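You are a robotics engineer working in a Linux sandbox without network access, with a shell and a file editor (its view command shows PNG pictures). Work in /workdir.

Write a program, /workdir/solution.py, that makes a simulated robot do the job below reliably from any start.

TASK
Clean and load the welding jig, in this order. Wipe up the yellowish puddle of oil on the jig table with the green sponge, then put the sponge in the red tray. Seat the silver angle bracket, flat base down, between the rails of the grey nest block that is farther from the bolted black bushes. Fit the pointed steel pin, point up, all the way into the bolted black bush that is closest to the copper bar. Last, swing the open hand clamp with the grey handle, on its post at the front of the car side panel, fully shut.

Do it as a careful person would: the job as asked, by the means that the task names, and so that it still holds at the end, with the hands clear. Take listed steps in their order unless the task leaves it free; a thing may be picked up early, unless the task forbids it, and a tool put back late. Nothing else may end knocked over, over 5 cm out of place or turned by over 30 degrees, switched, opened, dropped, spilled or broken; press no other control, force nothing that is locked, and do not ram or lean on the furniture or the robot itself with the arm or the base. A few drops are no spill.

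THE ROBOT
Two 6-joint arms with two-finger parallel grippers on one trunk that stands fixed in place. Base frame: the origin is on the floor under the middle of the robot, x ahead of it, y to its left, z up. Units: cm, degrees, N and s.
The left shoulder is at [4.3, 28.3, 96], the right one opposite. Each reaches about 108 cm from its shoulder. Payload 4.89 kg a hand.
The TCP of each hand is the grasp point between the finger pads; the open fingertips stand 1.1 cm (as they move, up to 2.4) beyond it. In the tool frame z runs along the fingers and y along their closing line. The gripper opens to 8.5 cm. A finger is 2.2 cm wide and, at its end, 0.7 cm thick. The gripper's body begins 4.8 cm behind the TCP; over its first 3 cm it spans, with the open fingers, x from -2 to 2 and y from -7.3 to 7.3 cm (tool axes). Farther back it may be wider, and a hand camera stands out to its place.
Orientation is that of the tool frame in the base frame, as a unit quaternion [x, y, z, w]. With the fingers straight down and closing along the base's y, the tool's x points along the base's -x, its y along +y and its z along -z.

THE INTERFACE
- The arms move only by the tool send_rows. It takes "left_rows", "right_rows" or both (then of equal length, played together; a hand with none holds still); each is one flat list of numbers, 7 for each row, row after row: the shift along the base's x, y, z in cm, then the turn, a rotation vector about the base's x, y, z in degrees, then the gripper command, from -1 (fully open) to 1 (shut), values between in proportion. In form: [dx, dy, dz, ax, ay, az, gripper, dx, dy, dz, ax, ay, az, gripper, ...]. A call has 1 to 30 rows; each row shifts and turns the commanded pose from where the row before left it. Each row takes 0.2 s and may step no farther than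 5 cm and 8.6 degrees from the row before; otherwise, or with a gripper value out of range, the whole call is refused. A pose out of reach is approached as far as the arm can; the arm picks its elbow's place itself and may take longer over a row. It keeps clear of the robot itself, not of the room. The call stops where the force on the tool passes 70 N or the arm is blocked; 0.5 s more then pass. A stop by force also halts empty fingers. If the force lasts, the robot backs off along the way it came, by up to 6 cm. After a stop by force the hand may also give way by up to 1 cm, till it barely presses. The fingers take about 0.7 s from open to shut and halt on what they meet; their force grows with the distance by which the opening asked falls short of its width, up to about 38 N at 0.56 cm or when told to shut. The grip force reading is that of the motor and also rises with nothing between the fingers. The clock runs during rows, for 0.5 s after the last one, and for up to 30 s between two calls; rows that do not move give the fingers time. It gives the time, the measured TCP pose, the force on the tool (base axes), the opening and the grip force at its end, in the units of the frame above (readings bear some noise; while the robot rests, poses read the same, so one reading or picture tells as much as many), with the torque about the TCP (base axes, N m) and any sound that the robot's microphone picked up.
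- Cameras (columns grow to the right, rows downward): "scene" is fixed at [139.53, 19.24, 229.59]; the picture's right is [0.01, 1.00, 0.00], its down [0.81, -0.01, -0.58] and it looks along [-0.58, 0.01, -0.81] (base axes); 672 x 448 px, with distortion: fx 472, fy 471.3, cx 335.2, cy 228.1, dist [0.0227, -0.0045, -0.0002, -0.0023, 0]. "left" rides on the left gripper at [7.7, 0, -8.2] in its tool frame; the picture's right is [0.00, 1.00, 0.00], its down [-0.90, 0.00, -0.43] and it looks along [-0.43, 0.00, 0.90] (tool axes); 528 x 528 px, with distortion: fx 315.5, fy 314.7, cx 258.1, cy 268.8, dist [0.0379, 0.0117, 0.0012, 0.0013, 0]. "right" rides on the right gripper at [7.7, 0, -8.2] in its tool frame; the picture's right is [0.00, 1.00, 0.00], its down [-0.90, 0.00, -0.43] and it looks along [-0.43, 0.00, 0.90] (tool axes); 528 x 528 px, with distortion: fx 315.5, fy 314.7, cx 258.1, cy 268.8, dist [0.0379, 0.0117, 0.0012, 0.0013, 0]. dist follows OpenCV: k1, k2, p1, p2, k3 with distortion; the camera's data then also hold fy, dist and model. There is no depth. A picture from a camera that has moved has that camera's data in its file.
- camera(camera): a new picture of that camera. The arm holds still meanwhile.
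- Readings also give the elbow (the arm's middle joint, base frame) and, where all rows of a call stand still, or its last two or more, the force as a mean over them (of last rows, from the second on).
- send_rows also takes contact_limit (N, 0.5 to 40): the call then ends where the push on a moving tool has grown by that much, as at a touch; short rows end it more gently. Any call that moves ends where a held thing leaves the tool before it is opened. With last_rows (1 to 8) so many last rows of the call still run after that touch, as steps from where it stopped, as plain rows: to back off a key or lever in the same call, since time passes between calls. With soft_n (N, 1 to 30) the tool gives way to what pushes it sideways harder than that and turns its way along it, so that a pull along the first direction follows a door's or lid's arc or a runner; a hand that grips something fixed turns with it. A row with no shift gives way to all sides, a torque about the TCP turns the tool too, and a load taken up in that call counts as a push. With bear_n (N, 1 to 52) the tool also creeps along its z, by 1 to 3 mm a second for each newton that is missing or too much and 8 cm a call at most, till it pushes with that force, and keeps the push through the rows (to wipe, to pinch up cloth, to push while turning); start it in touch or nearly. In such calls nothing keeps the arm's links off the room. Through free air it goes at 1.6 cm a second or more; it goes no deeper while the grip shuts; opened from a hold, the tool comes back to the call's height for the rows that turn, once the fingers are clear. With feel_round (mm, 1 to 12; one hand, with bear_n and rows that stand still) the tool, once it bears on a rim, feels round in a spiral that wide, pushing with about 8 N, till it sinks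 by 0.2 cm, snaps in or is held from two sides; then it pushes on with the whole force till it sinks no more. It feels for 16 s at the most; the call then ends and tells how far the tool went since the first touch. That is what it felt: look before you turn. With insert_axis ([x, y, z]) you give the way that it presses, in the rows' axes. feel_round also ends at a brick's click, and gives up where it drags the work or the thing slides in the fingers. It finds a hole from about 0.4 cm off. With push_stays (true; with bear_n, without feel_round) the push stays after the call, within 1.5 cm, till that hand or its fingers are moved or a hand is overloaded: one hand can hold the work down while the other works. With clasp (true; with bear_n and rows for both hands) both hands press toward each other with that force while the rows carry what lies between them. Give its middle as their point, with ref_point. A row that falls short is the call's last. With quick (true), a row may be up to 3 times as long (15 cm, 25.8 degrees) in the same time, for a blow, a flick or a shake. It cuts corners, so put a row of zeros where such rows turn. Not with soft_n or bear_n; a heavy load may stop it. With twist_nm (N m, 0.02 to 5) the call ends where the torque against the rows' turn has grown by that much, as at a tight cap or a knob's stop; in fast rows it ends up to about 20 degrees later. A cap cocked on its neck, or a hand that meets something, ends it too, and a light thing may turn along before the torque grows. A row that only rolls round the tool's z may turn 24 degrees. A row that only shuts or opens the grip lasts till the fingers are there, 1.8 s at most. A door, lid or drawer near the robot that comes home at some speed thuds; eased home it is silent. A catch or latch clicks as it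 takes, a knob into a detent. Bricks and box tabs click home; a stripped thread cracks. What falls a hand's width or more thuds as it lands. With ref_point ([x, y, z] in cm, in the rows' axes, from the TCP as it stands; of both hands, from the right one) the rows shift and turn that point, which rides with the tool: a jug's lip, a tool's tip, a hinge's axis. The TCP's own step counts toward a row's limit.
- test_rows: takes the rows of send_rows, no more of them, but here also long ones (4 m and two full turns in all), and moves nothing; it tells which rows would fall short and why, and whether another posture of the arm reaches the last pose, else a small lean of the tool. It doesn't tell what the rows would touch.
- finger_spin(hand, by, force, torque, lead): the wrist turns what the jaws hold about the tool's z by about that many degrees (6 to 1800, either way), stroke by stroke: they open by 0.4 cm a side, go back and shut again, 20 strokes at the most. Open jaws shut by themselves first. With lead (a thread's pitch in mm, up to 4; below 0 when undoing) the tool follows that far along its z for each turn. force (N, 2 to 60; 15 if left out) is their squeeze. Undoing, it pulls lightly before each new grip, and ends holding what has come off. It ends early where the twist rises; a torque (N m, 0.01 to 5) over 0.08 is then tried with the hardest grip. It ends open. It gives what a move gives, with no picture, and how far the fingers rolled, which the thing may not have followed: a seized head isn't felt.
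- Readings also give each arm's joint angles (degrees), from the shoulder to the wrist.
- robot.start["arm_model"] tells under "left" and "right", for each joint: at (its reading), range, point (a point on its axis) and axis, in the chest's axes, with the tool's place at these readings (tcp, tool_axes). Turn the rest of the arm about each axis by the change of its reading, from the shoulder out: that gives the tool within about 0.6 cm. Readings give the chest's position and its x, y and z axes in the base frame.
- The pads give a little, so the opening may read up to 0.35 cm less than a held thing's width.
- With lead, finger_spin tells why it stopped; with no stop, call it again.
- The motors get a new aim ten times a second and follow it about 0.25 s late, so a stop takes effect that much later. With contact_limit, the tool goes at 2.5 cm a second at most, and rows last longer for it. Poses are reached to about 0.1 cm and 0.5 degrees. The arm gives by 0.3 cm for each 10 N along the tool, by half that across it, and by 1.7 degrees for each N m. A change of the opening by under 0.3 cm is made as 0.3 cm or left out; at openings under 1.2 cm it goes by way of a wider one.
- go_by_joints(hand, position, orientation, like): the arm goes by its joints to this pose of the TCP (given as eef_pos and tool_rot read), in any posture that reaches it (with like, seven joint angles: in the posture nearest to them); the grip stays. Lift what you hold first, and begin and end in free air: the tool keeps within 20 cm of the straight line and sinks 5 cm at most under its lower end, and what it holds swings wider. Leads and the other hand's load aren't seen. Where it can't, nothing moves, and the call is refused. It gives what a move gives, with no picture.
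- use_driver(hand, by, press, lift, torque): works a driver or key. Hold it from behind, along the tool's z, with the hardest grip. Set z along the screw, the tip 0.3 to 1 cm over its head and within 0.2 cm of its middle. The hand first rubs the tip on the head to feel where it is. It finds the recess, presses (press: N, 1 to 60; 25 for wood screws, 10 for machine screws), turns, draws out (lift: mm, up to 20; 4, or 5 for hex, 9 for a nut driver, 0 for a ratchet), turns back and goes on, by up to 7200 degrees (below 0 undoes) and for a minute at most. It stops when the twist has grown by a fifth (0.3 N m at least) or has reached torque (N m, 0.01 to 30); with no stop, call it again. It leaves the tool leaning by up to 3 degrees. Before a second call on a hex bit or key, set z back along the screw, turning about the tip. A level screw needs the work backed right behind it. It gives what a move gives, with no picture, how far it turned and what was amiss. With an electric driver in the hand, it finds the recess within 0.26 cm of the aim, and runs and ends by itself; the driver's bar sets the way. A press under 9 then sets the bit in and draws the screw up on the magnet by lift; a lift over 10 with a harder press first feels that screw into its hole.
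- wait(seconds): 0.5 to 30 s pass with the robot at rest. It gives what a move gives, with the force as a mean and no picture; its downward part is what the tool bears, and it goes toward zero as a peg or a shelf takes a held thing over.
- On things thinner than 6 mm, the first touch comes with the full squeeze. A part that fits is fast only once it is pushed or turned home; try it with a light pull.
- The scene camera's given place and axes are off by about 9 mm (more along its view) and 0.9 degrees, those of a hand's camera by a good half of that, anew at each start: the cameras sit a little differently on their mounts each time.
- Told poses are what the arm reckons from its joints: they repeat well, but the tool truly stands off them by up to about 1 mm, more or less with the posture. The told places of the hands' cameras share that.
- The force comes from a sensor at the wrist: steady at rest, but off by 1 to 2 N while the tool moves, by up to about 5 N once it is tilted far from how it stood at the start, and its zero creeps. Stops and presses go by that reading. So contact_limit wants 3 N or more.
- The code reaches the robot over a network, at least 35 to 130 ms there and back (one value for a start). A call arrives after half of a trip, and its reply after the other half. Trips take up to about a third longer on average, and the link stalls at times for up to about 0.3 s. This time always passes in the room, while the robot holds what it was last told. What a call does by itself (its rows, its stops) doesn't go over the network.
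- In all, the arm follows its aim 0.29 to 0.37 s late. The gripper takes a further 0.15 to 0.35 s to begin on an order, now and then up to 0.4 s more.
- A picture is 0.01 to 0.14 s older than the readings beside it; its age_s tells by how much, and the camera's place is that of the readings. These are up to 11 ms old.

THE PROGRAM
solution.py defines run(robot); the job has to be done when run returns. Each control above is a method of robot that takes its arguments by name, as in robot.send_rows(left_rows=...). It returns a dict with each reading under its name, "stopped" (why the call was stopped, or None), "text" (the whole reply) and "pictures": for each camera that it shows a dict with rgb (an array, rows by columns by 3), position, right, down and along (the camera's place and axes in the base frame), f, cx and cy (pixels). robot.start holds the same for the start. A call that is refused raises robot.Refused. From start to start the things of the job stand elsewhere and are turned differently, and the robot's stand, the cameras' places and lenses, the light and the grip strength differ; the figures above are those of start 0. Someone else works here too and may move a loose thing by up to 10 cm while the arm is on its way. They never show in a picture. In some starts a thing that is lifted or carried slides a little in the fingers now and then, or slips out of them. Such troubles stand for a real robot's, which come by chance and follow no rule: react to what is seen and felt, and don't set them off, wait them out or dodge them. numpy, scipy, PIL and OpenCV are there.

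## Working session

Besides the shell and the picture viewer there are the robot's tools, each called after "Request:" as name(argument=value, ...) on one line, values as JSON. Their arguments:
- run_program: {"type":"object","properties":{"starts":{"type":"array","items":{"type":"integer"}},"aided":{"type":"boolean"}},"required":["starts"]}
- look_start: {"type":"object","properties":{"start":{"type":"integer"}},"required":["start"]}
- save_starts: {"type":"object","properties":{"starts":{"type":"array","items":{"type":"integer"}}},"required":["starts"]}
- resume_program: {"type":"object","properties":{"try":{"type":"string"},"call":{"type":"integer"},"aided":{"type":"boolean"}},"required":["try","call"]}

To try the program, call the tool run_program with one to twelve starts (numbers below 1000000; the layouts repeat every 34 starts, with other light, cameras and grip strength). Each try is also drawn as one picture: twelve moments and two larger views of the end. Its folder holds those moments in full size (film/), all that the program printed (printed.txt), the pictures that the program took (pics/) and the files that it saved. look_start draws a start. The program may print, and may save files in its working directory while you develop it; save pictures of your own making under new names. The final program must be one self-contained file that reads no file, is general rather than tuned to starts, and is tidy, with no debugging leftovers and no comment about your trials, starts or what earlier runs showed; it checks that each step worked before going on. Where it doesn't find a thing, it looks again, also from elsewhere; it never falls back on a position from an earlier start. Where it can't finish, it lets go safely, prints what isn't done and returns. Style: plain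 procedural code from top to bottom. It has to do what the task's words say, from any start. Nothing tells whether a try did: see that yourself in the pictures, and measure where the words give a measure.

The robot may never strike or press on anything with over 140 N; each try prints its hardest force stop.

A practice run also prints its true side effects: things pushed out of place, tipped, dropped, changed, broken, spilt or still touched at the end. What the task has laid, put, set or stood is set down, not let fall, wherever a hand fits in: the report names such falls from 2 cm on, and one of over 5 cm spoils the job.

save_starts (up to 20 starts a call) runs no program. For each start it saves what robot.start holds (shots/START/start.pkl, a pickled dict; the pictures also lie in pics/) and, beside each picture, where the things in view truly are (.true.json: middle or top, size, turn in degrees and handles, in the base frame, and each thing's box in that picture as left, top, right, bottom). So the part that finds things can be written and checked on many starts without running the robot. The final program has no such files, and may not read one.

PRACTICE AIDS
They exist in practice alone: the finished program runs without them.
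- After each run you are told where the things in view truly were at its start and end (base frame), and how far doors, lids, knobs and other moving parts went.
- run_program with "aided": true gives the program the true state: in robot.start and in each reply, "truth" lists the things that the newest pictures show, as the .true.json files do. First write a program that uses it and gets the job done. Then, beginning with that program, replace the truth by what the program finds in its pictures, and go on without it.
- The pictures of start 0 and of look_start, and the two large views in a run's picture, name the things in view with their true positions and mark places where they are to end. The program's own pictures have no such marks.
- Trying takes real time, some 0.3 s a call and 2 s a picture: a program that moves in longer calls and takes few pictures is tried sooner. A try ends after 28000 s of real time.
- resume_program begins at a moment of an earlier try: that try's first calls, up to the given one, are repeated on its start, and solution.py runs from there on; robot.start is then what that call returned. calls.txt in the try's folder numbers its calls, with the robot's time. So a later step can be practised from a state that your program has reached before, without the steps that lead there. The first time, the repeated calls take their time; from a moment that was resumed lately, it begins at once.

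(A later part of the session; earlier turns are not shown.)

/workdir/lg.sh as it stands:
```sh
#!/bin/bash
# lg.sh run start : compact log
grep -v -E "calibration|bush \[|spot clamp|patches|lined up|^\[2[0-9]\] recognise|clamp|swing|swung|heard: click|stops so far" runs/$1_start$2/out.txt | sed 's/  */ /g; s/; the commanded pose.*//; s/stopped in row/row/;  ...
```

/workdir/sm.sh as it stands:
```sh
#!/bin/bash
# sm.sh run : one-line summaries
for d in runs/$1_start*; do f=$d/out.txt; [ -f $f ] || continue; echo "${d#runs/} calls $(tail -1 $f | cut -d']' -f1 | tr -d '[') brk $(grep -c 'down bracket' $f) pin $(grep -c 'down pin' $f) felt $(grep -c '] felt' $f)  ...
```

```bash
cd /workdir; ./sm.sh 036; grep -c "leant" runs/036*/out.txt; grep -h FAULT runs/036*/out.txt | cut -c1-110; ./lg.sh 036 169 | grep -v recognise | tail -60
```

```text
036_start136 calls 352 brk 1 pin 2 felt 1 strokes 1 takes 9 moved 0 left 0 stops 0 | The job is done. ok cpu 66 
036_start139 calls 265 brk 1 pin 1 felt 0 strokes 1 takes 7 moved 0 left 0 stops 0 | The job is done. ok cpu 66 
036_start151 calls 305 brk 1 pin 1 felt 1 strokes 1 takes 7 moved 1 left 2 stops 2 | The job is done. ok cpu 59 
036_start160 calls 349 brk 1 pin 2 felt 2 strokes 1 takes 10 moved 1 left 2 stops 2 | The job is done. ok cpu 90 
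036_start164 calls 242 brk 1 pin 1 felt 1 strokes 1 takes 5 moved 0 left 2 stops 2 | The job is done. ok cpu 44 
036_start165 calls 175 brk 1 pin 1 felt 0 strokes 1 takes 3 moved 1 left 0 stops 0 | The job is done. ok cpu 24 
036_start168 calls 218 brk 1 pin 1 felt 0 strokes 1 takes 5 moved 0 left 0 stops 0 | The job is done. ok cpu 69 
036_start169 calls  brk 11 pin 0 felt 0 strokes 1 takes 7 moved 6 left 0 stops 0 | Trying again: there is no room to take the pin. Stopped: there is no room to take the pin. Not done: fit the pin, shut the clamp. ok cpu 175 
runs/036_start136/out.txt:0
runs/036_start139/out.txt:0
runs/036_start151/out.txt:0
runs/036_start160/out.txt:0
runs/036_start164/out.txt:0
runs/036_start165/out.txt:0
runs/036_start168/out.txt:0
runs/036_start169/out.txt:0
FAULTS {'sponge': ('move', 30), 'bracket': ('move', 6), 'pin': ('drop', 10)}
[41] FAULT move sponge [53.8  -5.66 71.07] [57.05  0.63 71.07]
[91] FAULT drop sponge [53.74 13.38 72.45]
[142] FAULT move bracket [64.47  4.92 71.07] [59.53  6.66 71.07]
[168] FAULT drop bracket [59.18 10.43 76.46]
[221] FAULT drop pin [80.48 -8.79 75.57]
[247] FAULT drop pin [ 91.38 -12.07  75.97]
FAULTS {'sponge': ('drop', 50), 'bracket': ('move', 15), 'pin': ('slide', 13)}
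[64] FAULT drop sponge [36.21 20.2  75.06]
[91] FAULT drop sponge [34.96 21.34 75.5 ]
[148] FAULT move bracket [64.32 -2.17 71.07] [70.97 -6.55 71.07]
[174] FAULT drop bracket [67.61  0.06 77.87]
[226] FAULT slide pin [ 0.04  0.   -0.34] 3.84
FAULTS {'sponge': ('move', 44), 'bracket': ('move', 14), 'pin': ('drop', 8)}
[42] FAULT move sponge [57.25 -9.22 71.  ] [52.8  -7.08 71.  ]
[94] FAULT drop sponge [55.91  9.96 74.97]
FAULTS {'sponge': ('slide', 21), 'bracket': ('slide', 13), 'pin': ('drop', 25)}
[38] FAULT slide sponge [-0.51  0.   -0.2 ] -4.7
[69] FAULT drop sponge [44.26 27.01 74.87]
[119] FAULT slide bracket [ 0.17  0.   -0.77] 4.4
[140] FAULT drop bracket [68.12 19.64 74.56]
[219] FAULT drop pin [77.87 -5.64 73.9 ]
[249] FAULT drop pin [74.24 -4.73 73.87]
FAULTS {'sponge': ('drop', 5), 'bracket': ('move', 27), 'pin': ('drop', 19)}
[38] FAULT drop sponge [ 34.85 -55.64  75.32]
[83] FAULT drop sponge [ 43.42 -35.79  74.99]
FAULTS {'sponge': ('move', 9), 'bracket': ('slide', 22), 'pin': ('drop', 27)}
FAULTS {'sponge': ('slide', 26), 'bracket': ('slide', 8), 'pin': ('move', 11)}
[71] FAULT slide sponge [ 0.15  0.   -0.71] -2.29
[94] FAULT slide bracket [ 0.48  0.   -0.55] 6.01
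[132] FAULT move pin [83.54 -9.78 71.08] [ 79.99 -18.52  71.08]
[158] FAULT drop pin [ 93.3  -14.26  75.49]
FAULTS {'sponge': ('move', 28), 'bracket': ('drop', 18), 'pin': ('drop', 20)}
[41] FAULT move sponge [64.26 -9.05 70.8 ] [65.92 -0.17 70.8 ]
[93] FAULT drop sponge [53.88 18.25 74.58]
[144] FAULT drop bracket [70.39 16.52 76.15]
[167] FAULT drop bracket [69.79 20.   77.26]
[333] FAULT drop pin [101.92 -15.7   76.07]
[314] seated 0.63 [-0.04 -0.04 -0.09] 1.52
[317] locate pin [83.53 -9.75 70.8 ] 0.58
[318] way pin True lean 40.0 40.0 yaw -122.42 -152.59 1.8 14.3
[321] still pin [0. 0.03 0. ] 0.87
[326] still pin [0.04 0.01 0. ] 0.8
[328] gripped [ 0.07 -0.04 0. ]
[331] truth held [-0.04 -0.04 -0.28] yaw -68.0 tilt 1 est yaw -22.7 tilt 1.0
[331] in hand pin 0.73 0.75 [-0.04 -0. 0.03] [ 0. -0.15 -0. ]
[331] bush 0.57 [-0.01 0.06 0. ]
[333] FAULT drop pin [101.92 -15.7 76.07]
[336] TRUTH moved locating pin [107.9 -39.2 72.2] [112.9 -26.4 72.2] 17.0 98
[340] TRUTH seen locating pin [112.7 -26.1 72.2] -35.0 98
[343] fitted 0.09 [0.12 0.14 0.22] 4.88
[346] locate pin [ 99.87 -13.98 70.8 ] 0.0
[355] Traceback (most recent call last):
 File "solution.py", line 1925, in twice
 return step(*arguments)
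 File "solution.py", line 1754, in fit_pin
 bring_pin(hand, bush)
 ~~~~~~~~~^^^^^^^^^^^^
 File "solution.py", line 1740, in bring_pin
 goal = take_part(hand, "pin", [(bush[0], turn(yaw * Z)) for yaw in range(0, 360, 30)])
 File "solution.py", line 1489, in take_part
 raise Trouble(f"there is no room to take the {name}")
<run_path>.Trouble: there is no room to take the pin

[360] TRUTH moved shim [131.9 -47. 71.1] [143.9 -43.5 71.2] -80.0 0
[360] locate pin [116.22 -23.74 72.51] 0.61
[361] TRUTH moved shim [143.9 -43.5 71.2] [131.9 -47. 71.1] -20.0 0
[361] TRUTH moved shim [131.9 -47. 71.1] [143.9 -43.5 71.2] -80.0 0
[362] TRUTH moved shim [143.9 -43.5 71.2] [131.9 -47. 71.1] -20.0 0
[369] Traceback (most recent call last):
 File "solution.py", line 1925, in twice
 return step(*arguments)
 File "solution.py", line 1754, in fit_pin
 bring_pin(hand, bush)
 ~~~~~~~~~^^^^^^^^^^^^
 File "solution.py", line 1740, in bring_pin
 goal = take_part(hand, "pin", [(bush[0], turn(yaw * Z)) for yaw in range(0, 360, 30)])
 File "solution.py", line 1489, in take_part
 raise Trouble(f"there is no room to take the {name}")
<run_path>.Trouble: there is no room to take the pin

During handling of the above exception, another exception occurred:

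Traceback (most recent call last):
 File "solution.py", line 1946, in run
 twice(step, hand, *arguments)
 ~~~~~^^^^^^^^^^^^^^^^^^^^^^^^
 File "solution.py", line 1930, in twice
 return step(*arguments)
 File "solution.py", line 1754, in fit_pin
 bring_pin(hand, bush)
 ~~~~~~~~~^^^^^^^^^^^^
 File "solution.py", line 1740, in bring_pin
 goal = take_part(hand, "pin", [(bush[0], turn(yaw * Z)) for yaw in range(0, 360, 30)])
 File "solution.py", line 1489, in take_part
 raise Trouble(f"there is no room to take the {name}")
<run_path>.Trouble: there is no room to take the pin
```

```bash
cd /workdir && ./lg.sh 036 169 | grep -v recognise | sed -n '/FAULT drop bracket \[69.79/,/seated 0.63/p' | cut -c1-130 | head -90; grep -E "down pin|felt|fitted" runs/036_start1{36,60,51,64}/out.txt | cut -c9-120
```

```text
[167] FAULT drop bracket [69.79 20. 77.26]
[175] TRUTH seen gusset bracket [69.5 21.3 76.9] -42.0 5
[178] seated 0.23 [ 0.16 -0.24 -0.48] 2.81
[181] locate bracket [71.01 16.75 70.8 ] 0.09
[185] way bracket True lean 7.93 15.0 yaw 51.31 45.02 8.0 25.06
[188] still bracket [ 0. -0.05 0. ] 0.53
[192] still bracket [-0.03 0.06 0. ] 0.38
[194] gripped [ 0.09 -0.09 0. ]
[197] truth held [ 0.37 0.09 -0.75] yaw -51.0 tilt 9 est yaw -45.1 tilt 0.3
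[197] in hand bracket 0.34 0.48 [ 0.21 0. -0.61] [-0. -8.58 0. ]
[197] nest 0.59 [0. 0.03 0. ] [0. 0. 0.21]
[201] down bracket 0.73
[203] truth held [ 0.3 0.1 -0.71] yaw -50.0 tilt 10 est yaw -44.4 tilt 0.2
[203] in hand bracket 0.28 0.49 [ 0.09 0. -0.44] [ 0. -10.39 0. ]
[203] nest 0.58 [0.01 0.06 0. ] [0. 0. 0.21]
[211] down bracket 1.6
[213] truth held [-0.1 0.08 -0.26] yaw -49.0 tilt 6 est yaw -44.6 tilt 0.3
[213] in hand bracket 0.45 0.5 [ 0.09 -0. -0.14] [ 0. 1.21 -0. ]
[213] nest 0.49 [0.01 0.03 0. ] [ 0. 0. -0.04]
[218] down bracket 1.57
[220] truth held [-0.09 0.03 -0.26] yaw -49.0 tilt 6 est yaw -44.6 tilt 0.4
[220] in hand bracket 0.48 0.5 [ 0.05 0. -0.11] [ 0. -0.04 0. ]
[220] nest 0.49 [0.01 0.02 0. ] [ 0. 0. -0.08]
[226] down bracket 1.61
[228] truth held [-0.05 0.06 -0.25] yaw -50.0 tilt 6 est yaw -45.6 tilt 0.4
[228] in hand bracket 0.47 0.51 [ 0.03 -0. -0.09] [-0. 0.38 -0. ]
[228] nest 0.49 [0.01 0.01 0. ] [ 0. 0. -0.03]
[236] down bracket 1.59
[238] truth held [-0.08 0.07 -0.17] yaw -50.0 tilt 6 est yaw -45.1 tilt 0.4
[238] in hand bracket 0.45 0.49 [ 0.09 -0. -0.12] [-0. 1.06 -0. ]
[238] nest 0.51 [-0. 0.03 0. ] [ 0. 0. -0.04]
[242] down bracket 1.61
[244] truth held [-0.04 0.06 -0.25] yaw -50.0 tilt 6 est yaw -45.1 tilt 0.4
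[244] in hand bracket 0.49 0.5 [ 0.06 -0. -0.07] [0. 1.27 0. ]
[244] nest 0.51 [0.01 0.03 0. ] [0. 0. 0.01]
[248] down bracket 0.88
[250] truth held [-0.09 -0. -0.19] yaw -49.0 tilt 6 est yaw -44.1 tilt 0.5
[250] in hand bracket 0.46 0.49 [ 0.07 -0. -0.09] [-0. 0.51 -0. ]
[250] nest 0.49 [0. 0.02 0. ] [0. 0. 0.01]
[257] down bracket 1.58
[259] truth held [-0.07 0.13 -0.19] yaw -51.0 tilt 6 est yaw -45.7 tilt 0.4
[259] in hand bracket 0.49 0.49 [-0.01 -0. 0.03] [ 0. -0.63 0. ]
[259] nest 0.52 [-0.01 0.02 0. ] [ 0. 0. -0.09]
[265] down bracket 1.58
[267] truth held [-0.14 0.05 -0.19] yaw -50.0 tilt 6 est yaw -44.7 tilt 0.5
[267] in hand bracket 0.45 0.49 [ 0.08 -0. -0.13] [0. 1.16 0. ]
[267] nest 0.5 [-0.01 0.04 0. ] [0. 0. 0.]
[274] down bracket 1.64
[279] TRUTH moved gusset bracket [64.6 -9.1 73.3] [64.7 -9.1 72.8] -50.0 0
[284] TRUTH seen gusset bracket [64.7 -9.1 72.8] -50.0 0
[284] locate bracket [64.69 -9.03 70.82] 0.56
[285] way bracket True lean 15.06 15.0 yaw 42.19 45.02 8.0 36.21
[288] still bracket [0. 0.04 0. ] 0.59
[293] still bracket [-0.04 0.01 0. ] 0.61
[295] gripped [ 0.02 -0.02 0. ]
[298] truth held [-0.02 -0.03 -0.22] yaw -45.0 tilt 0 est yaw -45.0 tilt 0.5
[298] in hand bracket 0.67 0.71 [-0.04 0. 0.07] [-0. 0.07 -0. ]
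[298] nest 0.64 [-0. 0.03 0. ] [0. 0. 0.24]
[305] down bracket 0.01
[311] TRUTH seen gusset bracket [67.9 24. 75.8] -45.0 0
[314] seated 0.63 [-0.04 -0.04 -0.09] 1.52
_start136/out.txt:[257] fitted 0.09 [ 0.2  -0.4  -0.08] 3.34
_start136/out.txt:[315] down pin 2.98
_start136/out.txt:[316] felt [ 0.02 -0.58  2.5 ]
_start136/out.txt:[324] down pin -0.52
_start136/out.txt:[333] fitted 0.69 [-0.02  0.1   0.05] 0.3
_start160/out.txt:[312] down pin 2.92
_start160/out.txt:[313] felt [0.39 0.52 2.75]
_start160/out.txt:[320] down pin 0.34
_start160/out.txt:[321] felt [ 0.17 -0.03 -0.05]
_start160/out.txt:[330] fitted 0.66 [-0.09 -0.03  0.  ] 0.15
_start151/out.txt:[276] down pin 2.75
_start151/out.txt:[277] felt [0.28 0.14 0.03]
_start151/out.txt:[286] fitted 0.66 [0.02 0.06 0.02] 0.57
_start164/out.txt:[213] down pin 2.94
_start164/out.txt:[214] felt [-0.06  0.08  0.36]
_start164/out.txt:[223] fitted 0.71 [-0.06  0.12  0.01] 0.28
```

```bash
cd /workdir && cp -r src src_v6 && cat final.py && python3 final.py && wc -l solution.py && grep -n "trace\|__import__" solution.py; sed -n '/^# -* pictures\|^# -* seeing\|^def make_view/,/^# -* the arms/p' solution.py | head -330
```

```text
# build the deliverable: concatenated sources without the trace calls; report unused names
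import glob,re,ast,sys,collections
s=''.join(open(f).read() for f in sorted(glob.glob('src/*.py')))
s=s.replace('def trace(*words):\n    pass\n\n\n','')
s='\n'.join(l for l in s.split('\n') if not re.match(r'\s*trace\(',l))
assert 'trace' not in s
tree=ast.parse(s); open(sys.argv[1] if len(sys.argv)>1 else 'solution.py','w').write(s)
loads=collections.Counter(n.id for n in ast.walk(tree) if isinstance(n,ast.Name) and isinstance(n.ctx,ast.Load))
import builtins
top=set(dir(builtins))
for n in tree.body:
    names=[n.name] if isinstance(n,(ast.FunctionDef,ast.ClassDef)) else [a.asname or a.name for a in n.names] if isinstance(n,(ast.Import,ast.ImportFrom)) else [m.id for m in ast.walk(n) if isinstance(m,ast.Name) and isinstance(m.ctx,ast.Store)]
    top|=set(names)
    for x in names:
        if not loads[x] and x!='run': print('unused global',x)
for f in tree.body:
    if isinstance(f,ast.FunctionDef):
        st={m.id for m in ast.walk(f) if isinstance(m,ast.Name) and isinstance(m.ctx,ast.Store)}|{m.arg for m in ast.walk(f) if isinstance(m,ast.arg)}|{m.name for m in ast.walk(f) if isinstance(m,(ast.FunctionDef,ast.ExceptHandler)) and m is not f and m.name}
        ld={m.id for m in ast.walk(f) if isinstance(m,ast.Name) and isinstance(m.ctx,ast.Load)}
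        if st-ld-{'_'}: print('unused in',f.name,st-ld-{'_'})
        if ld-st-top: print('UNDEFINED in',f.name,ld-st-top)
print('lines',s.count('\n'),'long',[(i+1,len(l)) for i,l in enumerate(s.split('\n')) if len(l)>120])
lines 1922 long []
1922 solution.py
def make_view(name, picture):
    """A picture with its camera's data and the maps that the edge search needs."""
    left, _, right = np.linalg.svd(np.array([picture["right"], picture["down"], picture["along"]]).T)
    rgb = np.asarray(picture["rgb"], np.float32)
    smooth = cv2.GaussianBlur(np.sqrt(rgb + 12) * 24, (0, 0), 0.8)
    slopes = np.dstack([cv2.Sobel(smooth, cv2.CV_32F, 1, 0, ksize=1), cv2.Sobel(smooth, cv2.CV_32F, 0, 1, ksize=1)]) / 2
    return dict(name=name, rgb=rgb, slopes=slopes, told=(np.array(picture["position"], float), left @ right),
                focal=np.array([picture["f"], picture.get("fy", picture["f"])]),
                centre=np.array([picture["cx"], picture["cy"]]),
                dist=np.array(picture.get("dist", np.zeros(5)), float),
                clear=np.ones(rgb.shape[:2], np.uint8))


def camera_pose(view, mount=None):
    """The told pose of the camera, corrected by the measured error of its mount."""
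    mount = state["mounts"][view["name"]] if mount is None else mount
    return compose(view["told"], (mount[:3], turn(mount[3:])))


def project(view, points, mount=None):
    eye, axes = camera_pose(view, mount)
    local = (np.asarray(points) - eye) @ axes
    depth = np.maximum(local[..., 2], 0.1)
    x, y = np.clip(local[..., 0] / depth, -3, 3), np.clip(local[..., 1] / depth, -3, 3)
    k1, k2, p1, p2, k3 = view["dist"]
    r2 = np.minimum(x * x + y * y, 2.5)
    radial = 1 + r2 * (k1 + r2 * (k2 + r2 * k3))
    return np.stack([x * radial + 2 * p1 * x * y + p2 * (r2 + 2 * x * x),
                     y * radial + p1 * (r2 + 2 * y * y) + 2 * p2 * x * y], axis=-1) * view["focal"] + view["centre"]


def rays(view, pixels):
    eye, axes = camera_pose(view)
    ideal = (np.reshape(pixels, (-1, 1, 2)) - view["centre"]) / view["focal"]
    ideal = cv2.undistortPoints(ideal, np.eye(3), view["dist"]).reshape(-1, 2)
    along = np.c_[ideal, np.ones(len(ideal))] @ axes.T
    return eye, along / np.linalg.norm(along, axis=1, keepdims=True)


def on_level(view, pixels, height):
    eye, along = rays(view, pixels)
    return eye + along * (height - eye[2]) / np.minimum(along[:, 2:], -1e-3)


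def sample(image, pixels):
    """Image values at an array (rows by columns by 2) of pixel places; zero outside."""
    return cv2.remap(image, pixels.astype(np.float32), None, cv2.INTER_LINEAR)


def in_sight(view, points):
    pixels = project(view, np.atleast_2d(points))
    return sample(view["clear"], pixels[None])[0] > 0


def cover(view, corners, margin=5):
    """Mark the part of a picture that a convex solid hides."""
    outline = cv2.convexHull(project(view, corners).round().astype(np.int32))
    cv2.fillConvexPoly(view["clear"], outline, 0)
    cv2.polylines(view["clear"], [outline], True, 0, margin)


def cover_gripper(view, tool, opening):
    half, tip = opening / 2, fingertip_reach(opening)
    solids = [box((-2, 2), (-3.8, 3.8), (-7.5, -4.8))]
    for side in (-1, 1):
        solids.append(box((-1.1, 1.1), (side * half, side * (half + 0.75)), (tip - 3.8, tip)))
        solids.append(box((-1.4, 1.4), (side * (half + 0.3), side * (half + 1.5)), (tip - 5.5, tip - 2.2)))
        solids.append(np.vstack([box((-1.9, 1.9), (side * half, side * (half + 2.8)), (tip - 4.6, tip - 5.5)),
                                 box((-1.9, 1.9), (side * 0.9, side * 6.5), (-8.0,))]))
    for corners in solids:
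        cover(view, corners @ tool[1].T + tool[0])
    view["clear"][:3] = view["clear"][-3:] = view["clear"][:, :3] = view["clear"][:, -3:] = 0


# ---------------------------------------------------------------- fitting models to edges

def outline(model, pose, view, others=()):
    """Visible edge samples of a placed model: model points, pixels, image normals and weights."""
    eye = camera_pose(view)[0]
    index = visible_edges(model, (eye - pose[0]) @ pose[1])
    world = model["points"][index] @ pose[1].T + pose[0]
    keep = np.ones(len(index), bool) if view["clear"] is None or not len(index) else in_sight(view, world)
    for other, (place, axes) in others:
        keep &= ~hidden(other, (world - place) @ axes, (eye - place) @ axes)
    index, world = index[keep], world[keep]
    pixels = project(view, world)
    along = (project(view, world + 0.05 * model["tangents"][index] @ pose[1].T) - pixels) / 0.05
    scale = np.linalg.norm(along, axis=1) + 1e-9
    normals = np.c_[-along[:, 1], along[:, 0]] / scale[:, None]
    return model["points"][index], pixels, normals, scale * model["lengths"][index]


def edge_strength(view, pixels, normals):
    """Contrast across the normals, less the contrast along them, at pixels (samples by steps by 2)."""
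    tangents = np.c_[normals[:, 1], -normals[:, 0]]
    slopes = sum(np.dstack([sample(view["slopes"][..., k:k + 3], pixels + shift * tangents[:, None]) for k in (0, 3)])
                 for shift in (-1.3, 0, 1.3)) / 3
    across = slopes[..., :3] * normals[:, None, :1] + slopes[..., 3:] * normals[:, None, 1:]
    along = slopes[..., :3] * tangents[:, None, :1] + slopes[..., 3:] * tangents[:, None, 1:]
    return np.sqrt(np.mean(across ** 2, axis=2)), np.sqrt(np.mean(along ** 2, axis=2))


def match_edges(view, pixels, normals, reach):
    """Distance along each normal to the likeliest edge in the picture, and how clear that edge is (0 to 1)."""
    steps = np.arange(-reach - 1, reach + 1.01, 0.5)
    across, along = edge_strength(view, pixels[:, None] + steps[:, None] * normals[:, None], normals)
    clarity = np.clip((across - 1.5 * along - 0.5) / (across + 3), 0, 1)
    peaks = (across[:, 1:-1] >= across[:, :-2]) & (across[:, 1:-1] > across[:, 2:])
    merit = peaks * clarity[:, 1:-1] * np.exp(-0.5 * (steps[1:-1] / (0.7 * reach)) ** 2)
    rows, best = np.arange(len(pixels)), merit.argmax(axis=1) + 1
    before, peak, after = across[rows, best - 1], across[rows, best], across[rows, best + 1]
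    fine = np.clip(0.5 * (after - before) / np.maximum(2 * peak - before - after, 1e-6), -0.5, 0.5)
    return steps[best] + 0.5 * fine, clarity[rows, best] * (merit.max(axis=1) > 0)


def fit(model, pose, views, freedom, reaches=(6, 4, 3, 2, 2), others=()):
    """Refine a pose on the edges in the views; returns it with the share of its outline that was found.

    Each row of freedom is a way in which the pose may change (shift and turn, base axes).
    """
    freedom = np.array(freedom, float)
    score = 0.0
    for reach in reaches:
        slopes, gaps, weights, lengths = [], [], [], []
        for view in views:
            points, pixels, normals, length = outline(model, pose, view, others)
            if len(points) < 5:
                continue
            gap, clarity = match_edges(view, pixels, normals, reach)
            arms = points @ pose[1].T
            moves = [way[:3] + np.cross(np.radians(way[3:]), arms) for way in freedom]
            slopes.append(np.array([np.sum((project(view, pose[0] + arms + 0.01 * move) - pixels) * normals, axis=1)
                                    for move in moves]).T / 0.01)
            gaps.append(gap), weights.append(clarity), lengths.append(length)
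        if not gaps:
            return pose, 0.0
        slopes, gaps, weights, lengths = map(np.concatenate, (slopes, gaps, weights, lengths))
        step = np.zeros(len(freedom))
        for _ in range(6):
            trust = weights * lengths / (1 + ((gaps - slopes @ step) / (0.3 * reach)) ** 2)
            step = np.linalg.solve(slopes.T @ (slopes * trust[:, None]) + 2 * np.eye(len(step)),
                                   slopes.T @ (trust * gaps))
        change = step @ freedom
        pose = pose[0] + change[:3], turn(change[3:]) @ pose[1]
        found = np.minimum(2 * weights, 1) * np.exp(-0.5 * (gaps - slopes @ step) ** 2)
        score = found @ lengths / (lengths.sum() + 30)
    return pose, score


def best_of(results):
    return max(results, key=lambda result: result[1])


SLIDING = np.eye(6)[[0, 1]]
SHIFTING = np.eye(6)[[0, 1, 2]]
ON_TABLE = np.eye(6)[[0, 1, 5]]
LEVEL = np.eye(6)[[0, 1, 2, 5]]
ANY_WAY = np.eye(6)


# ---------------------------------------------------------------- colours

def tints(view):
    """Redness, blueness and brightness of each pixel, as logarithms relative to the pale background."""
    if "tints" not in view:
        levels = np.log(cv2.GaussianBlur(view["rgb"], (0, 0), 0.8) + 8)
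        maps = np.dstack([levels[..., 0] - levels[..., 1], levels[..., 2] - levels[..., 1], levels[..., 1]])
        seen = maps[view["clear"] > 0]
        low, high = np.percentile(seen[:, 2], (45, 85))
        view["tints"] = maps - np.median(seen[(seen[:, 2] >= low) & (seen[:, 2] <= high)], axis=0)
    return view["tints"]


def colour_mask(view, colour):
    red, blue, bright = np.moveaxis(tints(view), 2, 0)
    if colour == "green":
        mask = (red < -0.2) & (blue < -0.3) & (bright < -0.2)
    elif colour == "red":
        mask = (red > 0.95) & (blue > -0.75)
    elif colour == "copper":
        mask = (red > 0.33) & (red < 0.95) & (blue < -0.18) & (blue > -0.8) & (bright > -1.0)
    elif colour == "cyan":
        mask = (red < -0.42) & (blue > 0) & (bright > -0.45)
    else:
        mask = (bright < -1.0) & (np.abs(red) < 0.5) & (np.abs(blue) < 0.4)
    return (mask & (view["clear"] > 0)).astype(np.uint8)


def blobs(view, colour, least=20):
    """Patches of a colour, largest first, each with its border and whether it is wholly in sight."""
    borders, _ = cv2.findContours(cv2.morphologyEx(colour_mask(view, colour), cv2.MORPH_CLOSE, np.ones((3, 3))),
                                  cv2.RETR_EXTERNAL, cv2.CHAIN_APPROX_NONE)
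    inner = cv2.erode(view["clear"], np.ones((5, 5)), borderValue=0)
    found = []
    for border in borders:
        moments, border = cv2.moments(border), border[:, 0]
        if moments["m00"] >= least:
            found.append(dict(area=moments["m00"], border=border.astype(float),
                              middle=np.array([moments["m10"], moments["m01"]]) / moments["m00"],
                              whole=inner[border[:, 1], border[:, 0]].all()))
    return sorted(found, key=lambda blob: -blob["area"])


def meeting_point(sightings):
    """The point nearest to the rays of (view, pixel) pairs, and how far the worst ray misses it."""
    lines = [rays(view, pixel) for view, pixel in sightings]
    across = [np.eye(3) - np.outer(along, along) for _, along in lines]
    point = np.linalg.lstsq(sum(across), sum(m @ eye for m, (eye, _) in zip(across, lines)), rcond=None)[0]
    return point, max(np.linalg.norm(m @ (point - eye)) for m, (eye, _) in zip(across, lines))


def spot_in_space(views, colour, area):
    """Where two cameras agree on a patch of this colour and of about this area (cm2)."""
    best, place = 3.0, None
    for first, second in itertools.combinations(views, 2):
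        for a, b in itertools.product(blobs(first, colour)[:6], blobs(second, colour)[:6]):
            sightings = [(first, a["middle"]), (second, b["middle"])]
            point, miss = meeting_point(sightings)
            offsets = [point - view["told"][0] for view in (first, second)]
            sizes = [blob["area"] * (np.linalg.norm(offset) / view["focal"][0]) ** 2
                     for view, blob, offset in zip((first, second), (a, b), offsets)]
            cost = (0.5 * miss + np.abs(np.log(np.array(sizes) / area)).sum() + 10 / (1 + angle_between(*offsets))
                    + 0.7 * (not a["whole"]) + 0.7 * (not b["whole"]))
            if cost < best and offsets[0][2] < 0 and offsets[1][2] < 0 and np.linalg.norm(point[:2]) < 130:
                best, place = cost, point
    return place


def lay_patch(view, blob, height):
    """Centre, heading, length and width of the rectangle around a patch that lies at this height."""
    centre, (a, b), angle = cv2.minAreaRect(on_level(view, blob["border"], height)[:, :2].astype(np.float32))
    return at_height(centre, height), angle + 90 * (b > a), max(a, b), min(a, b)


# ---------------------------------------------------------------- searching for a model

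def edge_maps(view, slack):
    """For 8 edge directions: how well an edge within slack pixels of each pixel fits that direction."""
    if ("edges", slack) not in view:
        maps = []
        for angle in np.arange(8) * np.pi / 8:
            along_x, along_y = view["slopes"][..., :3], view["slopes"][..., 3:]
            across = np.sqrt(np.mean((along_x * np.cos(angle) + along_y * np.sin(angle)) ** 2, axis=2))
            along = np.sqrt(np.mean((along_y * np.cos(angle) - along_x * np.sin(angle)) ** 2, axis=2))
            clarity = cv2.blur(np.clip((across - 1.2 * along - 0.8) / (across + 2), 0, 1).astype(np.float32), (3, 3))
            maps.append(cv2.dilate(clarity, cv2.getStructuringElement(cv2.MORPH_ELLIPSE, (2 * slack + 1,) * 2)))
        maps = np.array(maps)
        view["edges", slack] = np.where(view["clear"] > 0, maps - 0.7 * maps.mean(axis=0), 0).astype(np.float32)
    return view["edges", slack]


def scan(model, pose, views, shifts, step):
    """How well the model's outline lies on edges for each of the shifts (a grid of this step) from pose."""
    total = np.zeros(len(shifts), np.float32)
    for view in views:
        points, _, normals, lengths = outline(model, pose, dict(view, clear=None))
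        if len(points) < 5:
            continue
        chosen = np.searchsorted(np.cumsum(lengths), (np.arange(70) + 0.5) / 70 * lengths.sum())
        world = points[chosen] @ pose[1].T + pose[0]
        pixels = project(view, world)
        rates = np.stack([project(view, world + axis) - project(view, world - axis) for axis in np.eye(3)], axis=1) / 2
        slack = int(np.clip(0.6 * step * view["focal"][0] / np.linalg.norm(pose[0] - view["told"][0]), 1, 6))
        maps = edge_maps(view, slack)
        bins = np.round(np.arctan2(normals[chosen, 1], normals[chosen, 0]) * 8 / np.pi).astype(int) % 8
        places = (pixels[:, None] + shifts @ rates + 0.5).astype(np.int32)
        total += maps[bins[:, None], np.clip(places[..., 1], 0, maps.shape[1] - 1),
                      np.clip(places[..., 0], 0, maps.shape[2] - 1)].mean(axis=0)
    return total / len(views)


def grid(step, *halves):
    return np.array(list(itertools.product(*[np.arange(-int(half / step), int(half / step) + 1) * step
                                             for half in halves])), float)


def search(model, guesses, views, shifts, step, freedom, keep=6, allowed=lambda pose: True):
    """Scan round each guessed pose and refine the best hits; returns (pose, score) pairs, best first."""
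    hits = []
    for guess in guesses:
        scores = scan(model, guess, views, shifts, step)
        hits.append((scores.max(), shifted(guess, shifts[scores.argmax()])))
    hits = [pose for _, pose in sorted(hits, key=lambda hit: -hit[0]) if allowed(pose)][:keep]
    results = [fit(model, pose, views, freedom) for pose in hits]
    return sorted([result for result in results if allowed(result[0])], key=lambda result: -result[1])


# ---------------------------------------------------------------- the arms' reach
```

```bash
cd /workdir && cat src/40_survey.py | grep -v "trace(" && grep -v "trace(" src/80_clamp.py && sed -n 1,50p src/70_wipe.py
```

```text
# ---------------------------------------------------------------- the survey

def first_look(views):
    """Rough places of the sponge and the tray, from the pictures of all cameras."""
    turns = ((None, 0), ("right", 0), ("left", 0), ("right", 45), ("left", -45), ("right", -90), ("left", 90))
    for hand, twist in turns:
        if hand:
            place, axes = state["aims"][hand]
            travel(hand, (place + Z * (twist == 0), turn(twist * Z) @ axes))
            views = views + [look(hand)] + [look("scene")] * (twist == 0)
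        sponge, tray = spot_in_space(views, "green", 62), spot_in_space(views, "red", 210)
        if sponge is not None and tray is not None and abs(sponge[2] - tray[2]) < 10:
            return sponge, tray
    raise Trouble("the sponge and the tray are not in sight")


def overview(hand, ends, back):
    """Pictures from high above the front strip of the table, between two of its places."""
    return [look_at(hand, at_height(place + 12 * direction(back), state["table"]), 46, back, 0, -10) for place in ends]


def blue_dots(view):
    """Pixels of the small blue dots, to a fraction of a pixel."""
    dots = []
    redness = tints(view)[..., 0]
    for blob in blobs(view, "cyan", 3):
        if blob["whole"] and blob["area"] < 900:
            patch = cv2.circle(np.zeros(redness.shape, np.uint8), blob["middle"].round().astype(int).tolist(),
                               int(np.sqrt(blob["area"]) + 3), 1, -1) > 0
            values = redness[patch]
            depth = np.clip((np.percentile(values, 70) - values) / np.ptp(values) - 0.25, 0, 0.4)
            dots.append(np.average(np.argwhere(patch), axis=0, weights=depth + 1e-9)[::-1])
    return dots


def find_nests(views):
    """Both nest blocks, by the blue dots in their pockets."""
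    points = []
    for first, second in itertools.combinations(views, 2):
        for a, b in itertools.product(blue_dots(first), blue_dots(second)):
            point, miss = meeting_point([(first, a), (second, b)])
            if miss < 1.0 and abs(point[2] - state["table"] - NEST_HEIGHT) < 8 \
                    and all(np.linalg.norm(point - other) > 8 for other in points):
                points.append(point)
    return points


def calibrate(hand, views, dots):
    """Find the error of the hand camera's mount, and the dots' true places, from many views of the dots."""
    sightings = [(view, k, pixel) for view in views for pixel in blue_dots(view) for k, dot in enumerate(dots)
                 if np.linalg.norm(on_level(view, pixel, dot[2])[0] - dot) < 4]

    def misfit(values):
        places = values[6:].reshape(-1, 3)
        errors = [(project(view, places[k], values[:6]) - pixel) * np.linalg.norm(places[k] - view["told"][0])
                  / view["focal"][0] / 0.04 for view, k, pixel in sightings]
        return np.r_[np.ravel(errors), values[:6] / 0.5, (places[0, 2] - places[1, 2]) / 0.05]

    result = least_squares(misfit, np.r_[state["mounts"][hand], np.ravel(dots)], loss="soft_l1", f_scale=2)
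    state["mounts"][hand] = result.x[:6]
    dots = result.x[6:].reshape(-1, 3)
    state["table"] = dots[:, 2].mean() - NEST_HEIGHT - 0.05
    return dots, len(sightings), np.median(np.abs(result.fun)) * 0.04


def away_from_robot(a, b):
    """Heading, square to the line through two places, that leads away from the robot."""
    square = np.cross(b - a, Z)
    return heading(square * np.sign(square @ a))


def fit_nest(dot, views):
    near = [view for view in views if in_sight(view, dot)[0]]
    guesses = [(dot - 0.05 * Z, turn(yaw * Z)) for yaw in range(0, 180, 6)]
    return search(NEST, guesses, near, grid(0.4, 0, 0, 0), 0.4, ON_TABLE, keep=3)[0]


def find_copper(views):
    for view in views:
        for blob in blobs(view, "copper", 200):
            centre, yaw, length, width = lay_patch(view, blob, state["table"] + 2.5)
            if blob["whole"] and 12 < length < 20 and 3.5 < width < 9:
                return fit(COPPER, (at_height(centre, state["table"]), turn(yaw * Z)), [view], ON_TABLE, (9, 6, 3))[0]
    return None


def find_bushes(views, middle):
    """The black bushes that are bolted to the table, found among the dark patches."""
    places, bushes = [], []
    for view in views:
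        dark = cv2.distanceTransform(cv2.morphologyEx(colour_mask(view, "black"), cv2.MORPH_CLOSE, np.ones((3, 3))),
                                     cv2.DIST_L2, 5)
        for pixel in np.argwhere((dark > 5) & (dark == cv2.dilate(dark, np.ones((15, 15))))):
            place = on_level(view, pixel[::-1], state["table"] + 2)[0]
            distance = np.linalg.norm(place - view["told"][0])
            if distance < 75 and -35 < (place - middle) @ direction(state["back"]) < 12 \
                    and 1.3 < dark[tuple(pixel)] * distance / view["focal"][0] < 3.0 \
                    and all(np.linalg.norm(place - other) > 2.5 for other in places):
                places.append(place)
    for place in places:
        near = sorted([view for view in views if in_sight(view, place)[0]],
                      key=lambda view: np.linalg.norm(place - view["told"][0]))[:3]
        guesses = [(at_height(place, state["table"]), turn(yaw * Z)) for yaw in range(0, 180, 15)]
        pose, score = search(BUSH, guesses, near, grid(0.25, 2, 2, 0), 0.25, ON_TABLE, keep=3)[0]
        if score > 0.45 and all(np.linalg.norm(pose[0] - other[0]) > 3 for other in bushes):
            bushes.append(pose)
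    return bushes


def survey(first_views):
    """Find the fixed parts of the jig and calibrate the camera of the hand that works on the table."""
    sponge, tray = first_look(first_views)
    state["table"] = sponge[2] - 2
    hand = min(state["arms"], key=lambda name: np.linalg.norm(state["arms"][name]["points"][0] - sponge))
    back, along = away_from_robot(sponge, tray), unit(flat(sponge - tray))
    views = overview(hand, [(sponge + tray) / 2, sponge + 8 * along], back)
    dots = find_nests(views)
    for place in (sponge - 10 * along, sponge + 22 * along, tray):
        if len(dots) < 2:
            views += overview(hand, [place], back)
            dots = find_nests(views)
    if len(dots) != 2:
        raise Trouble("the two nest blocks were not found")

    state["table"] = np.mean(dots, axis=0)[2] - NEST_HEIGHT
    back = away_from_robot(*dots)
    dots.sort(key=lambda dot: np.linalg.norm(dot - state["arms"][hand]["points"][0]))
    state["room"] = [(BACK_OF_JIG, (at_height(dots[0], state["table"]), turn((back - 90) * Z)))]
    close = [look_at(hand, dots[k], distance, back + twist, lean, ahead) for k, distance, twist, lean, ahead in (
        (1, 24, 0, 25, -20), (1, 23, -80, 0, -10), (0, 24, -150, 20, 0), (0, 22, 0, 35, -5), (0, 24, 60, 0, -22))]
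    dots, count, error = calibrate(hand, views + close, dots)
    if count < 6 or error > 0.1:
        raise Trouble("the hand camera could not be calibrated")
    state["back"] = away_from_robot(*dots)
    nests = [fit_nest(dot, close)[0] for dot in dots]

    views += close
    middle, along = dots.mean(axis=0), unit(dots[1] - dots[0])
    for place in (middle, dots[1] + 16 * along, dots[0] - 16 * along, dots[1] + 30 * along):
        views.append(look_at(hand, at_height(place, state["table"]), 36, state["back"], 10))
        copper, bushes = find_copper(views), find_bushes(views, middle)
        if copper is not None and len(bushes) >= 2:
            break
    if copper is None or not bushes:
        raise Trouble("the copper bar or the bushes were not found")
    bushes.sort(key=lambda bush: np.linalg.norm(bush[0] - copper[0]))
    nests.sort(key=lambda nest: -min(np.linalg.norm(nest[0] - bush[0]) for bush in bushes))
    state["fixed"] = [(COPPER, copper)] + [(NEST, nest) for nest in nests] + [(BUSH, bush) for bush in bushes]
    state["strip"] = [at_height(middle - 20 * direction(state["back"]) + shift * along, state["table"])
                      for shift in (-32, 0, 28)]
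    state["front"] = at_height(middle + 11 * direction(state["back"]), state["table"] + 46)
    state["things"] = {"sponge": (sponge, np.eye(3)), "tray": (tray, np.eye(3))}
    for name in MODELS:
        found = recognise(name, views[:2])
        if found:
            state["things"][name] = found
    return hand, nests[0], bushes[0], views[:2]


# ---------------------------------------------------------------- step 4: the clamp

def clamp_pose(pivot, facing, elevation):
    """A clamp whose handle stands this high above the level, and shuts toward the heading facing."""
    hinge = np.cross(Z, direction(facing))
    return pivot, turn(hinge * elevation) @ np.array([-direction(facing), Z, hinge]).T


def handle_elevation(clamp):
    return np.degrees(np.arctan2(clamp[1][2, 0], clamp[1][2, 1]))


def clamp_freedom(clamp):
    return np.vstack([LEVEL, np.r_[0, 0, 0, clamp[1][:, 2]]])


def grey_handle(clamp, view):
    points = np.linspace(10.5 * X, 17.5 * X, 8) @ clamp[1].T + clamp[0]
    red, blue, _ = np.median(sample(tints(view), project(view, points)[None])[0], axis=0)
    return in_sight(view, points).all() and abs(red) < 0.3 and abs(blue) < 0.3


def spot_clamp(view, elevations):
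    """The best match to an open grey clamp along the front of the car panel, or None."""
    jig = turn((state["back"] - 90) * Z)
    tiles = grid(8, 80, 8, 8) @ jig.T + state["front"]
    guesses = [clamp_pose(tile, state["back"], elevation) for tile in tiles[in_sight(view, tiles)]
               for elevation in elevations]
    found = search(CLAMP, guesses, [view], grid(0.75, 4.5, 4.5, 4.5), 0.75, SHIFTING, 12,
                   lambda pose: grey_handle(pose, view))
    return found[0][0] if found and found[0][1] > 0.38 else None


def keep_clear_of(clamp):
    """Make the clamp's post known to the planning of paths."""
    state["room"][1:] = [(CLAMP_POST, (clamp[0], turn((state["back"] - 90) * Z)))]


def look_at_clamp(hand, pivot, aside):
    """A picture from above, with the line of sight turned aside from the plane in which the handle swings."""
    aside *= np.sign(wrap(outward(hand, pivot) - state["back"] + 30))
    options = [[looking_pose(pivot + 6 * Z, tool_turn(state["back"] + aside + twist, lean), distance)]
               for twist, distance, lean in itertools.product((0, -12, 12), (42, 50), (45, 55, 65, 75))]
    stops = easiest(hand, options, 8)
    if stops is None:
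        raise Trouble("no reachable place to look at the clamp from")
    travel(hand, *stops)
    return look(hand)


def measure_clamp(hand, guess):
    """The clamp's exact pose from two close pictures, or None if no grey clamp is there."""
    views = [look_at_clamp(hand, guess[0], aside) for aside in (30, 60)]
    guesses = [clamp_pose(guess[0], state["back"], elevation) for elevation in np.arange(HANDLE_OPEN - 15, 120, 5)]
    clamp, score = search(CLAMP, guesses, views, grid(0.5, 5, 5, 5), 0.5, clamp_freedom(guess), 3)[0]
    return clamp if score > 0.42 and grey_handle(clamp, views[1]) else None


def find_clamp(hand, guess):
    """Go by the first sighting; failing that, look along the front of the panel."""
    along = np.cross(direction(state["back"]), Z)
    for shift in (None, -35, 0, 35):
        if shift is not None:
            guess = spot_clamp(look_at_clamp(hand, state["front"] + shift * along, 20), (20, HANDLE_OPEN, 48))
        clamp = guess and measure_clamp(hand, guess)
        if clamp:
            keep_clear_of(clamp)
            return clamp
    raise Trouble("the clamp with the grey handle was not found")


def on_handle(clamp, elevation, slant):
    """Tool pose that holds the handle at this elevation; the wrist turns less far than the handle does."""
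    facing = heading(np.cross(clamp[1][:, 2], Z))
    lean = 90 - HANDLE_OPEN + slant - 0.6 * (elevation - HANDLE_OPEN)
    return clamp[0] + 15 * clamp_pose(clamp[0], facing, elevation)[1][:, 0], tool_turn(facing, lean)


def drawn_back(pose, distance):
    return shifted(pose, -distance * pose[1][:, 2])


def choose_swing(clamp):
    """The hand, and the slant of its fingers to the handle, that can make the whole swing."""
    hands = sorted(state["arms"], key=lambda hand: np.linalg.norm(state["arms"][hand]["points"][0] - clamp[0]))
    for hand, slant in itertools.product(hands, (-12, 0, 15, 30, 45)):
        elevations = np.linspace(handle_elevation(clamp), HANDLE_SHUT + 4, 6)
        arc = [on_handle(clamp, elevation, slant) for elevation in elevations]
        stops = [drawn_back(arc[0], 9)] + arc + [drawn_back(arc[-1], 7)]
        if gap_to([(CLAMP, clamp)], np.linspace(state["aims"][hand][0], stops[0][0], 30)).min() > 4 \
                and plan(hand, stops, 8.0)[1] > 8 and easiest(hand, [stops], 8):
            return hand, slant
    raise Trouble("no hand can reach the clamp's handle")


def swing_handle(clamp):
    """Take the handle, swing it over till it meets its stop, let go and go back."""
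    hand, slant = choose_swing(clamp)
    home, start = state["aims"][hand], handle_elevation(clamp)
    grasp = on_handle(clamp, start, slant)
    travel(hand, drawn_back(grasp, 9))
    set_opening(hand, 7.0)
    if not move(hand, grasp, 0.5, contact_limit=8):
        set_opening(hand, 0)
        if 2.4 < opening(hand) < 3.6:
            for last, step, force in ((HANDLE_SHUT - 5, 2.0, 25), (HANDLE_SHUT + 4, 0.7, 15)):
                arc = [on_handle(clamp, elevation, slant) for elevation in np.arange(start + step, last, step)]
                if send(hand, arc, contact_limit=force):
                    break
                start = max(start, last - step)
        set_opening(hand, 7.0)
    move(hand, drawn_back(state["aims"][hand], 7), 2.0)
    travel(hand, home)


def shut_clamp(hand, guess):
    set_opening(hand, FULL_OPENING)
    clamp = find_clamp(hand, guess)
    for _ in range(3):
        swing_handle(clamp)
        guesses = [clamp_pose(clamp[0], state["back"], elevation) for elevation in np.arange(HANDLE_OPEN, 120, 3)]
        clamp, score = search(CLAMP, guesses, [look(hand)], grid(1, 0, 0, 0), 0.5, clamp_freedom(clamp)[4:], 4)[0]
        if score > 0.35 and handle_elevation(clamp) > HANDLE_SHUT - 2.5:
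            return
        clamp = find_clamp(hand, clamp)
    raise Trouble("the clamp is not shut")


# ---------------------------------------------------------------- step 1: the oil and the sponge

def above_surroundings(values, seen):
    """A map less its median over the 15 cm round each place."""
    filled = np.where(seen, values - np.median(values[seen]), 0)
    coarse = np.clip(filled[::5, ::5] * 250 + 128, 0, 255).astype(np.uint8)
    surroundings = (cv2.medianBlur(coarse, 15).astype(np.float32) - 128) / 250
    return cv2.GaussianBlur(filled - cv2.resize(surroundings, filled.shape[::-1]), (0, 0), 1.0)


def on_bare_table(view, pixels):
    """Which of these pixels show the table top, away from anything dark or strongly coloured."""
    red, blue, bright = np.moveaxis(tints(view), 2, 0)
    coloured = (np.abs(red) > 0.2) | (blue < -0.5) | (bright < -0.6)
    usable = view["clear"] * (cv2.dilate(coloured.astype(np.uint8), np.ones((7, 7))) == 0)
    return sample(usable.astype(np.float32), pixels) > 0.99


def oil_in(view, centre, reach):
    """Patches within reach of centre that are yellower and darker than the table, as places 0.2 cm apart."""
    steps = np.arange(-reach, reach, 0.2)
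    places = np.dstack([*np.meshgrid(centre[0] + steps, centre[1] + steps), np.full((len(steps),) * 2, state["table"])])
    pixels = project(view, places)
    red, blue, bright = np.moveaxis(tints(view), 2, 0)
    seen = on_bare_table(view, pixels)
    if seen.mean() < 0.02:
        return []
    yellower = above_surroundings(sample(red / 2 - blue, pixels), seen)
    darker = above_surroundings(sample(-blue - bright, pixels), seen)
    oily = np.minimum(yellower, darker / 1.3)
    count, labels, stats, _ = cv2.connectedComponentsWithStats((seen & (oily > 0.06)).astype(np.uint8))
    return [places[labels == k] for k in range(1, count)
            if stats[k, cv2.CC_STAT_AREA] >= 5 and np.percentile(oily[labels == k], 75) > 0.085]


def find_puddle(hand, views):
    """The largest oily patch in the front strip of the table."""
    for attempt in range(3):
        patches = [patch for view in views for patch in oil_in(view, state["strip"][1], 55)
                   if 100 < len(patch) < 3500 and np.ptp(patch, axis=0).max() < 18
                   and abs((patch.mean(axis=0) - state["strip"][1]) @ direction(state["back"])) < 16]
        trace("patches", [(patch.mean(axis=0)[:2].round(1).tolist(), round(len(patch) * 0.04)) for patch in patches])
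        if patches:
            return max(patches, key=len)
        views = [look_at(hand, place, 40, state["back"] + 30 * attempt, 15 * attempt, -15) for place in state["strip"]]
    raise Trouble("the puddle of oil was not found")
```

```bash
cd /workdir && cp solution.py v/final_a.py && md5sum solution.py && cat chk.py
```

```text
0e77a2dee411a324ef59b18d726de364  solution.py
# montage per run: oil check picture + end views
import sys,glob,re,cv2,numpy as np
rows=[]
for d in sorted(glob.glob(f'runs/{sys.argv[1]}_start*')):
    f=cv2.imread(d+'/film.png'); big=f[600:,:640]; 
    P=sorted(glob.glob(d+'/pics/*right.png'))
    calls=[l for l in open(d+'/calls.txt')]
    try:
        n=int(re.search(r'\[(\d+)\] oil',open(d+'/out.txt').read())[1]); import pickle; log=pickle.load(open(d+'/log.pkl','rb')); k=sum(1 for x in log[1:n+1] if x[0]=='camera' and x[1]['camera']=='right'); o=cv2.imread(P[k]); b=cv2.imread(P[1])
    except Exception as e: print(e); continue
    im=np.hstack([cv2.resize(x,(264,264)) for x in(b,o)]); cv2.putText(im,d[-4:],(5,20),0,.7,(0,0,255),2); rows.append(im)
while len(rows)%3: rows.append(rows[0]*0)
cv2.imwrite('v/a.png',np.vstack([np.hstack(rows[i:i+3]) for i in range(0,len(rows),3)]))
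```

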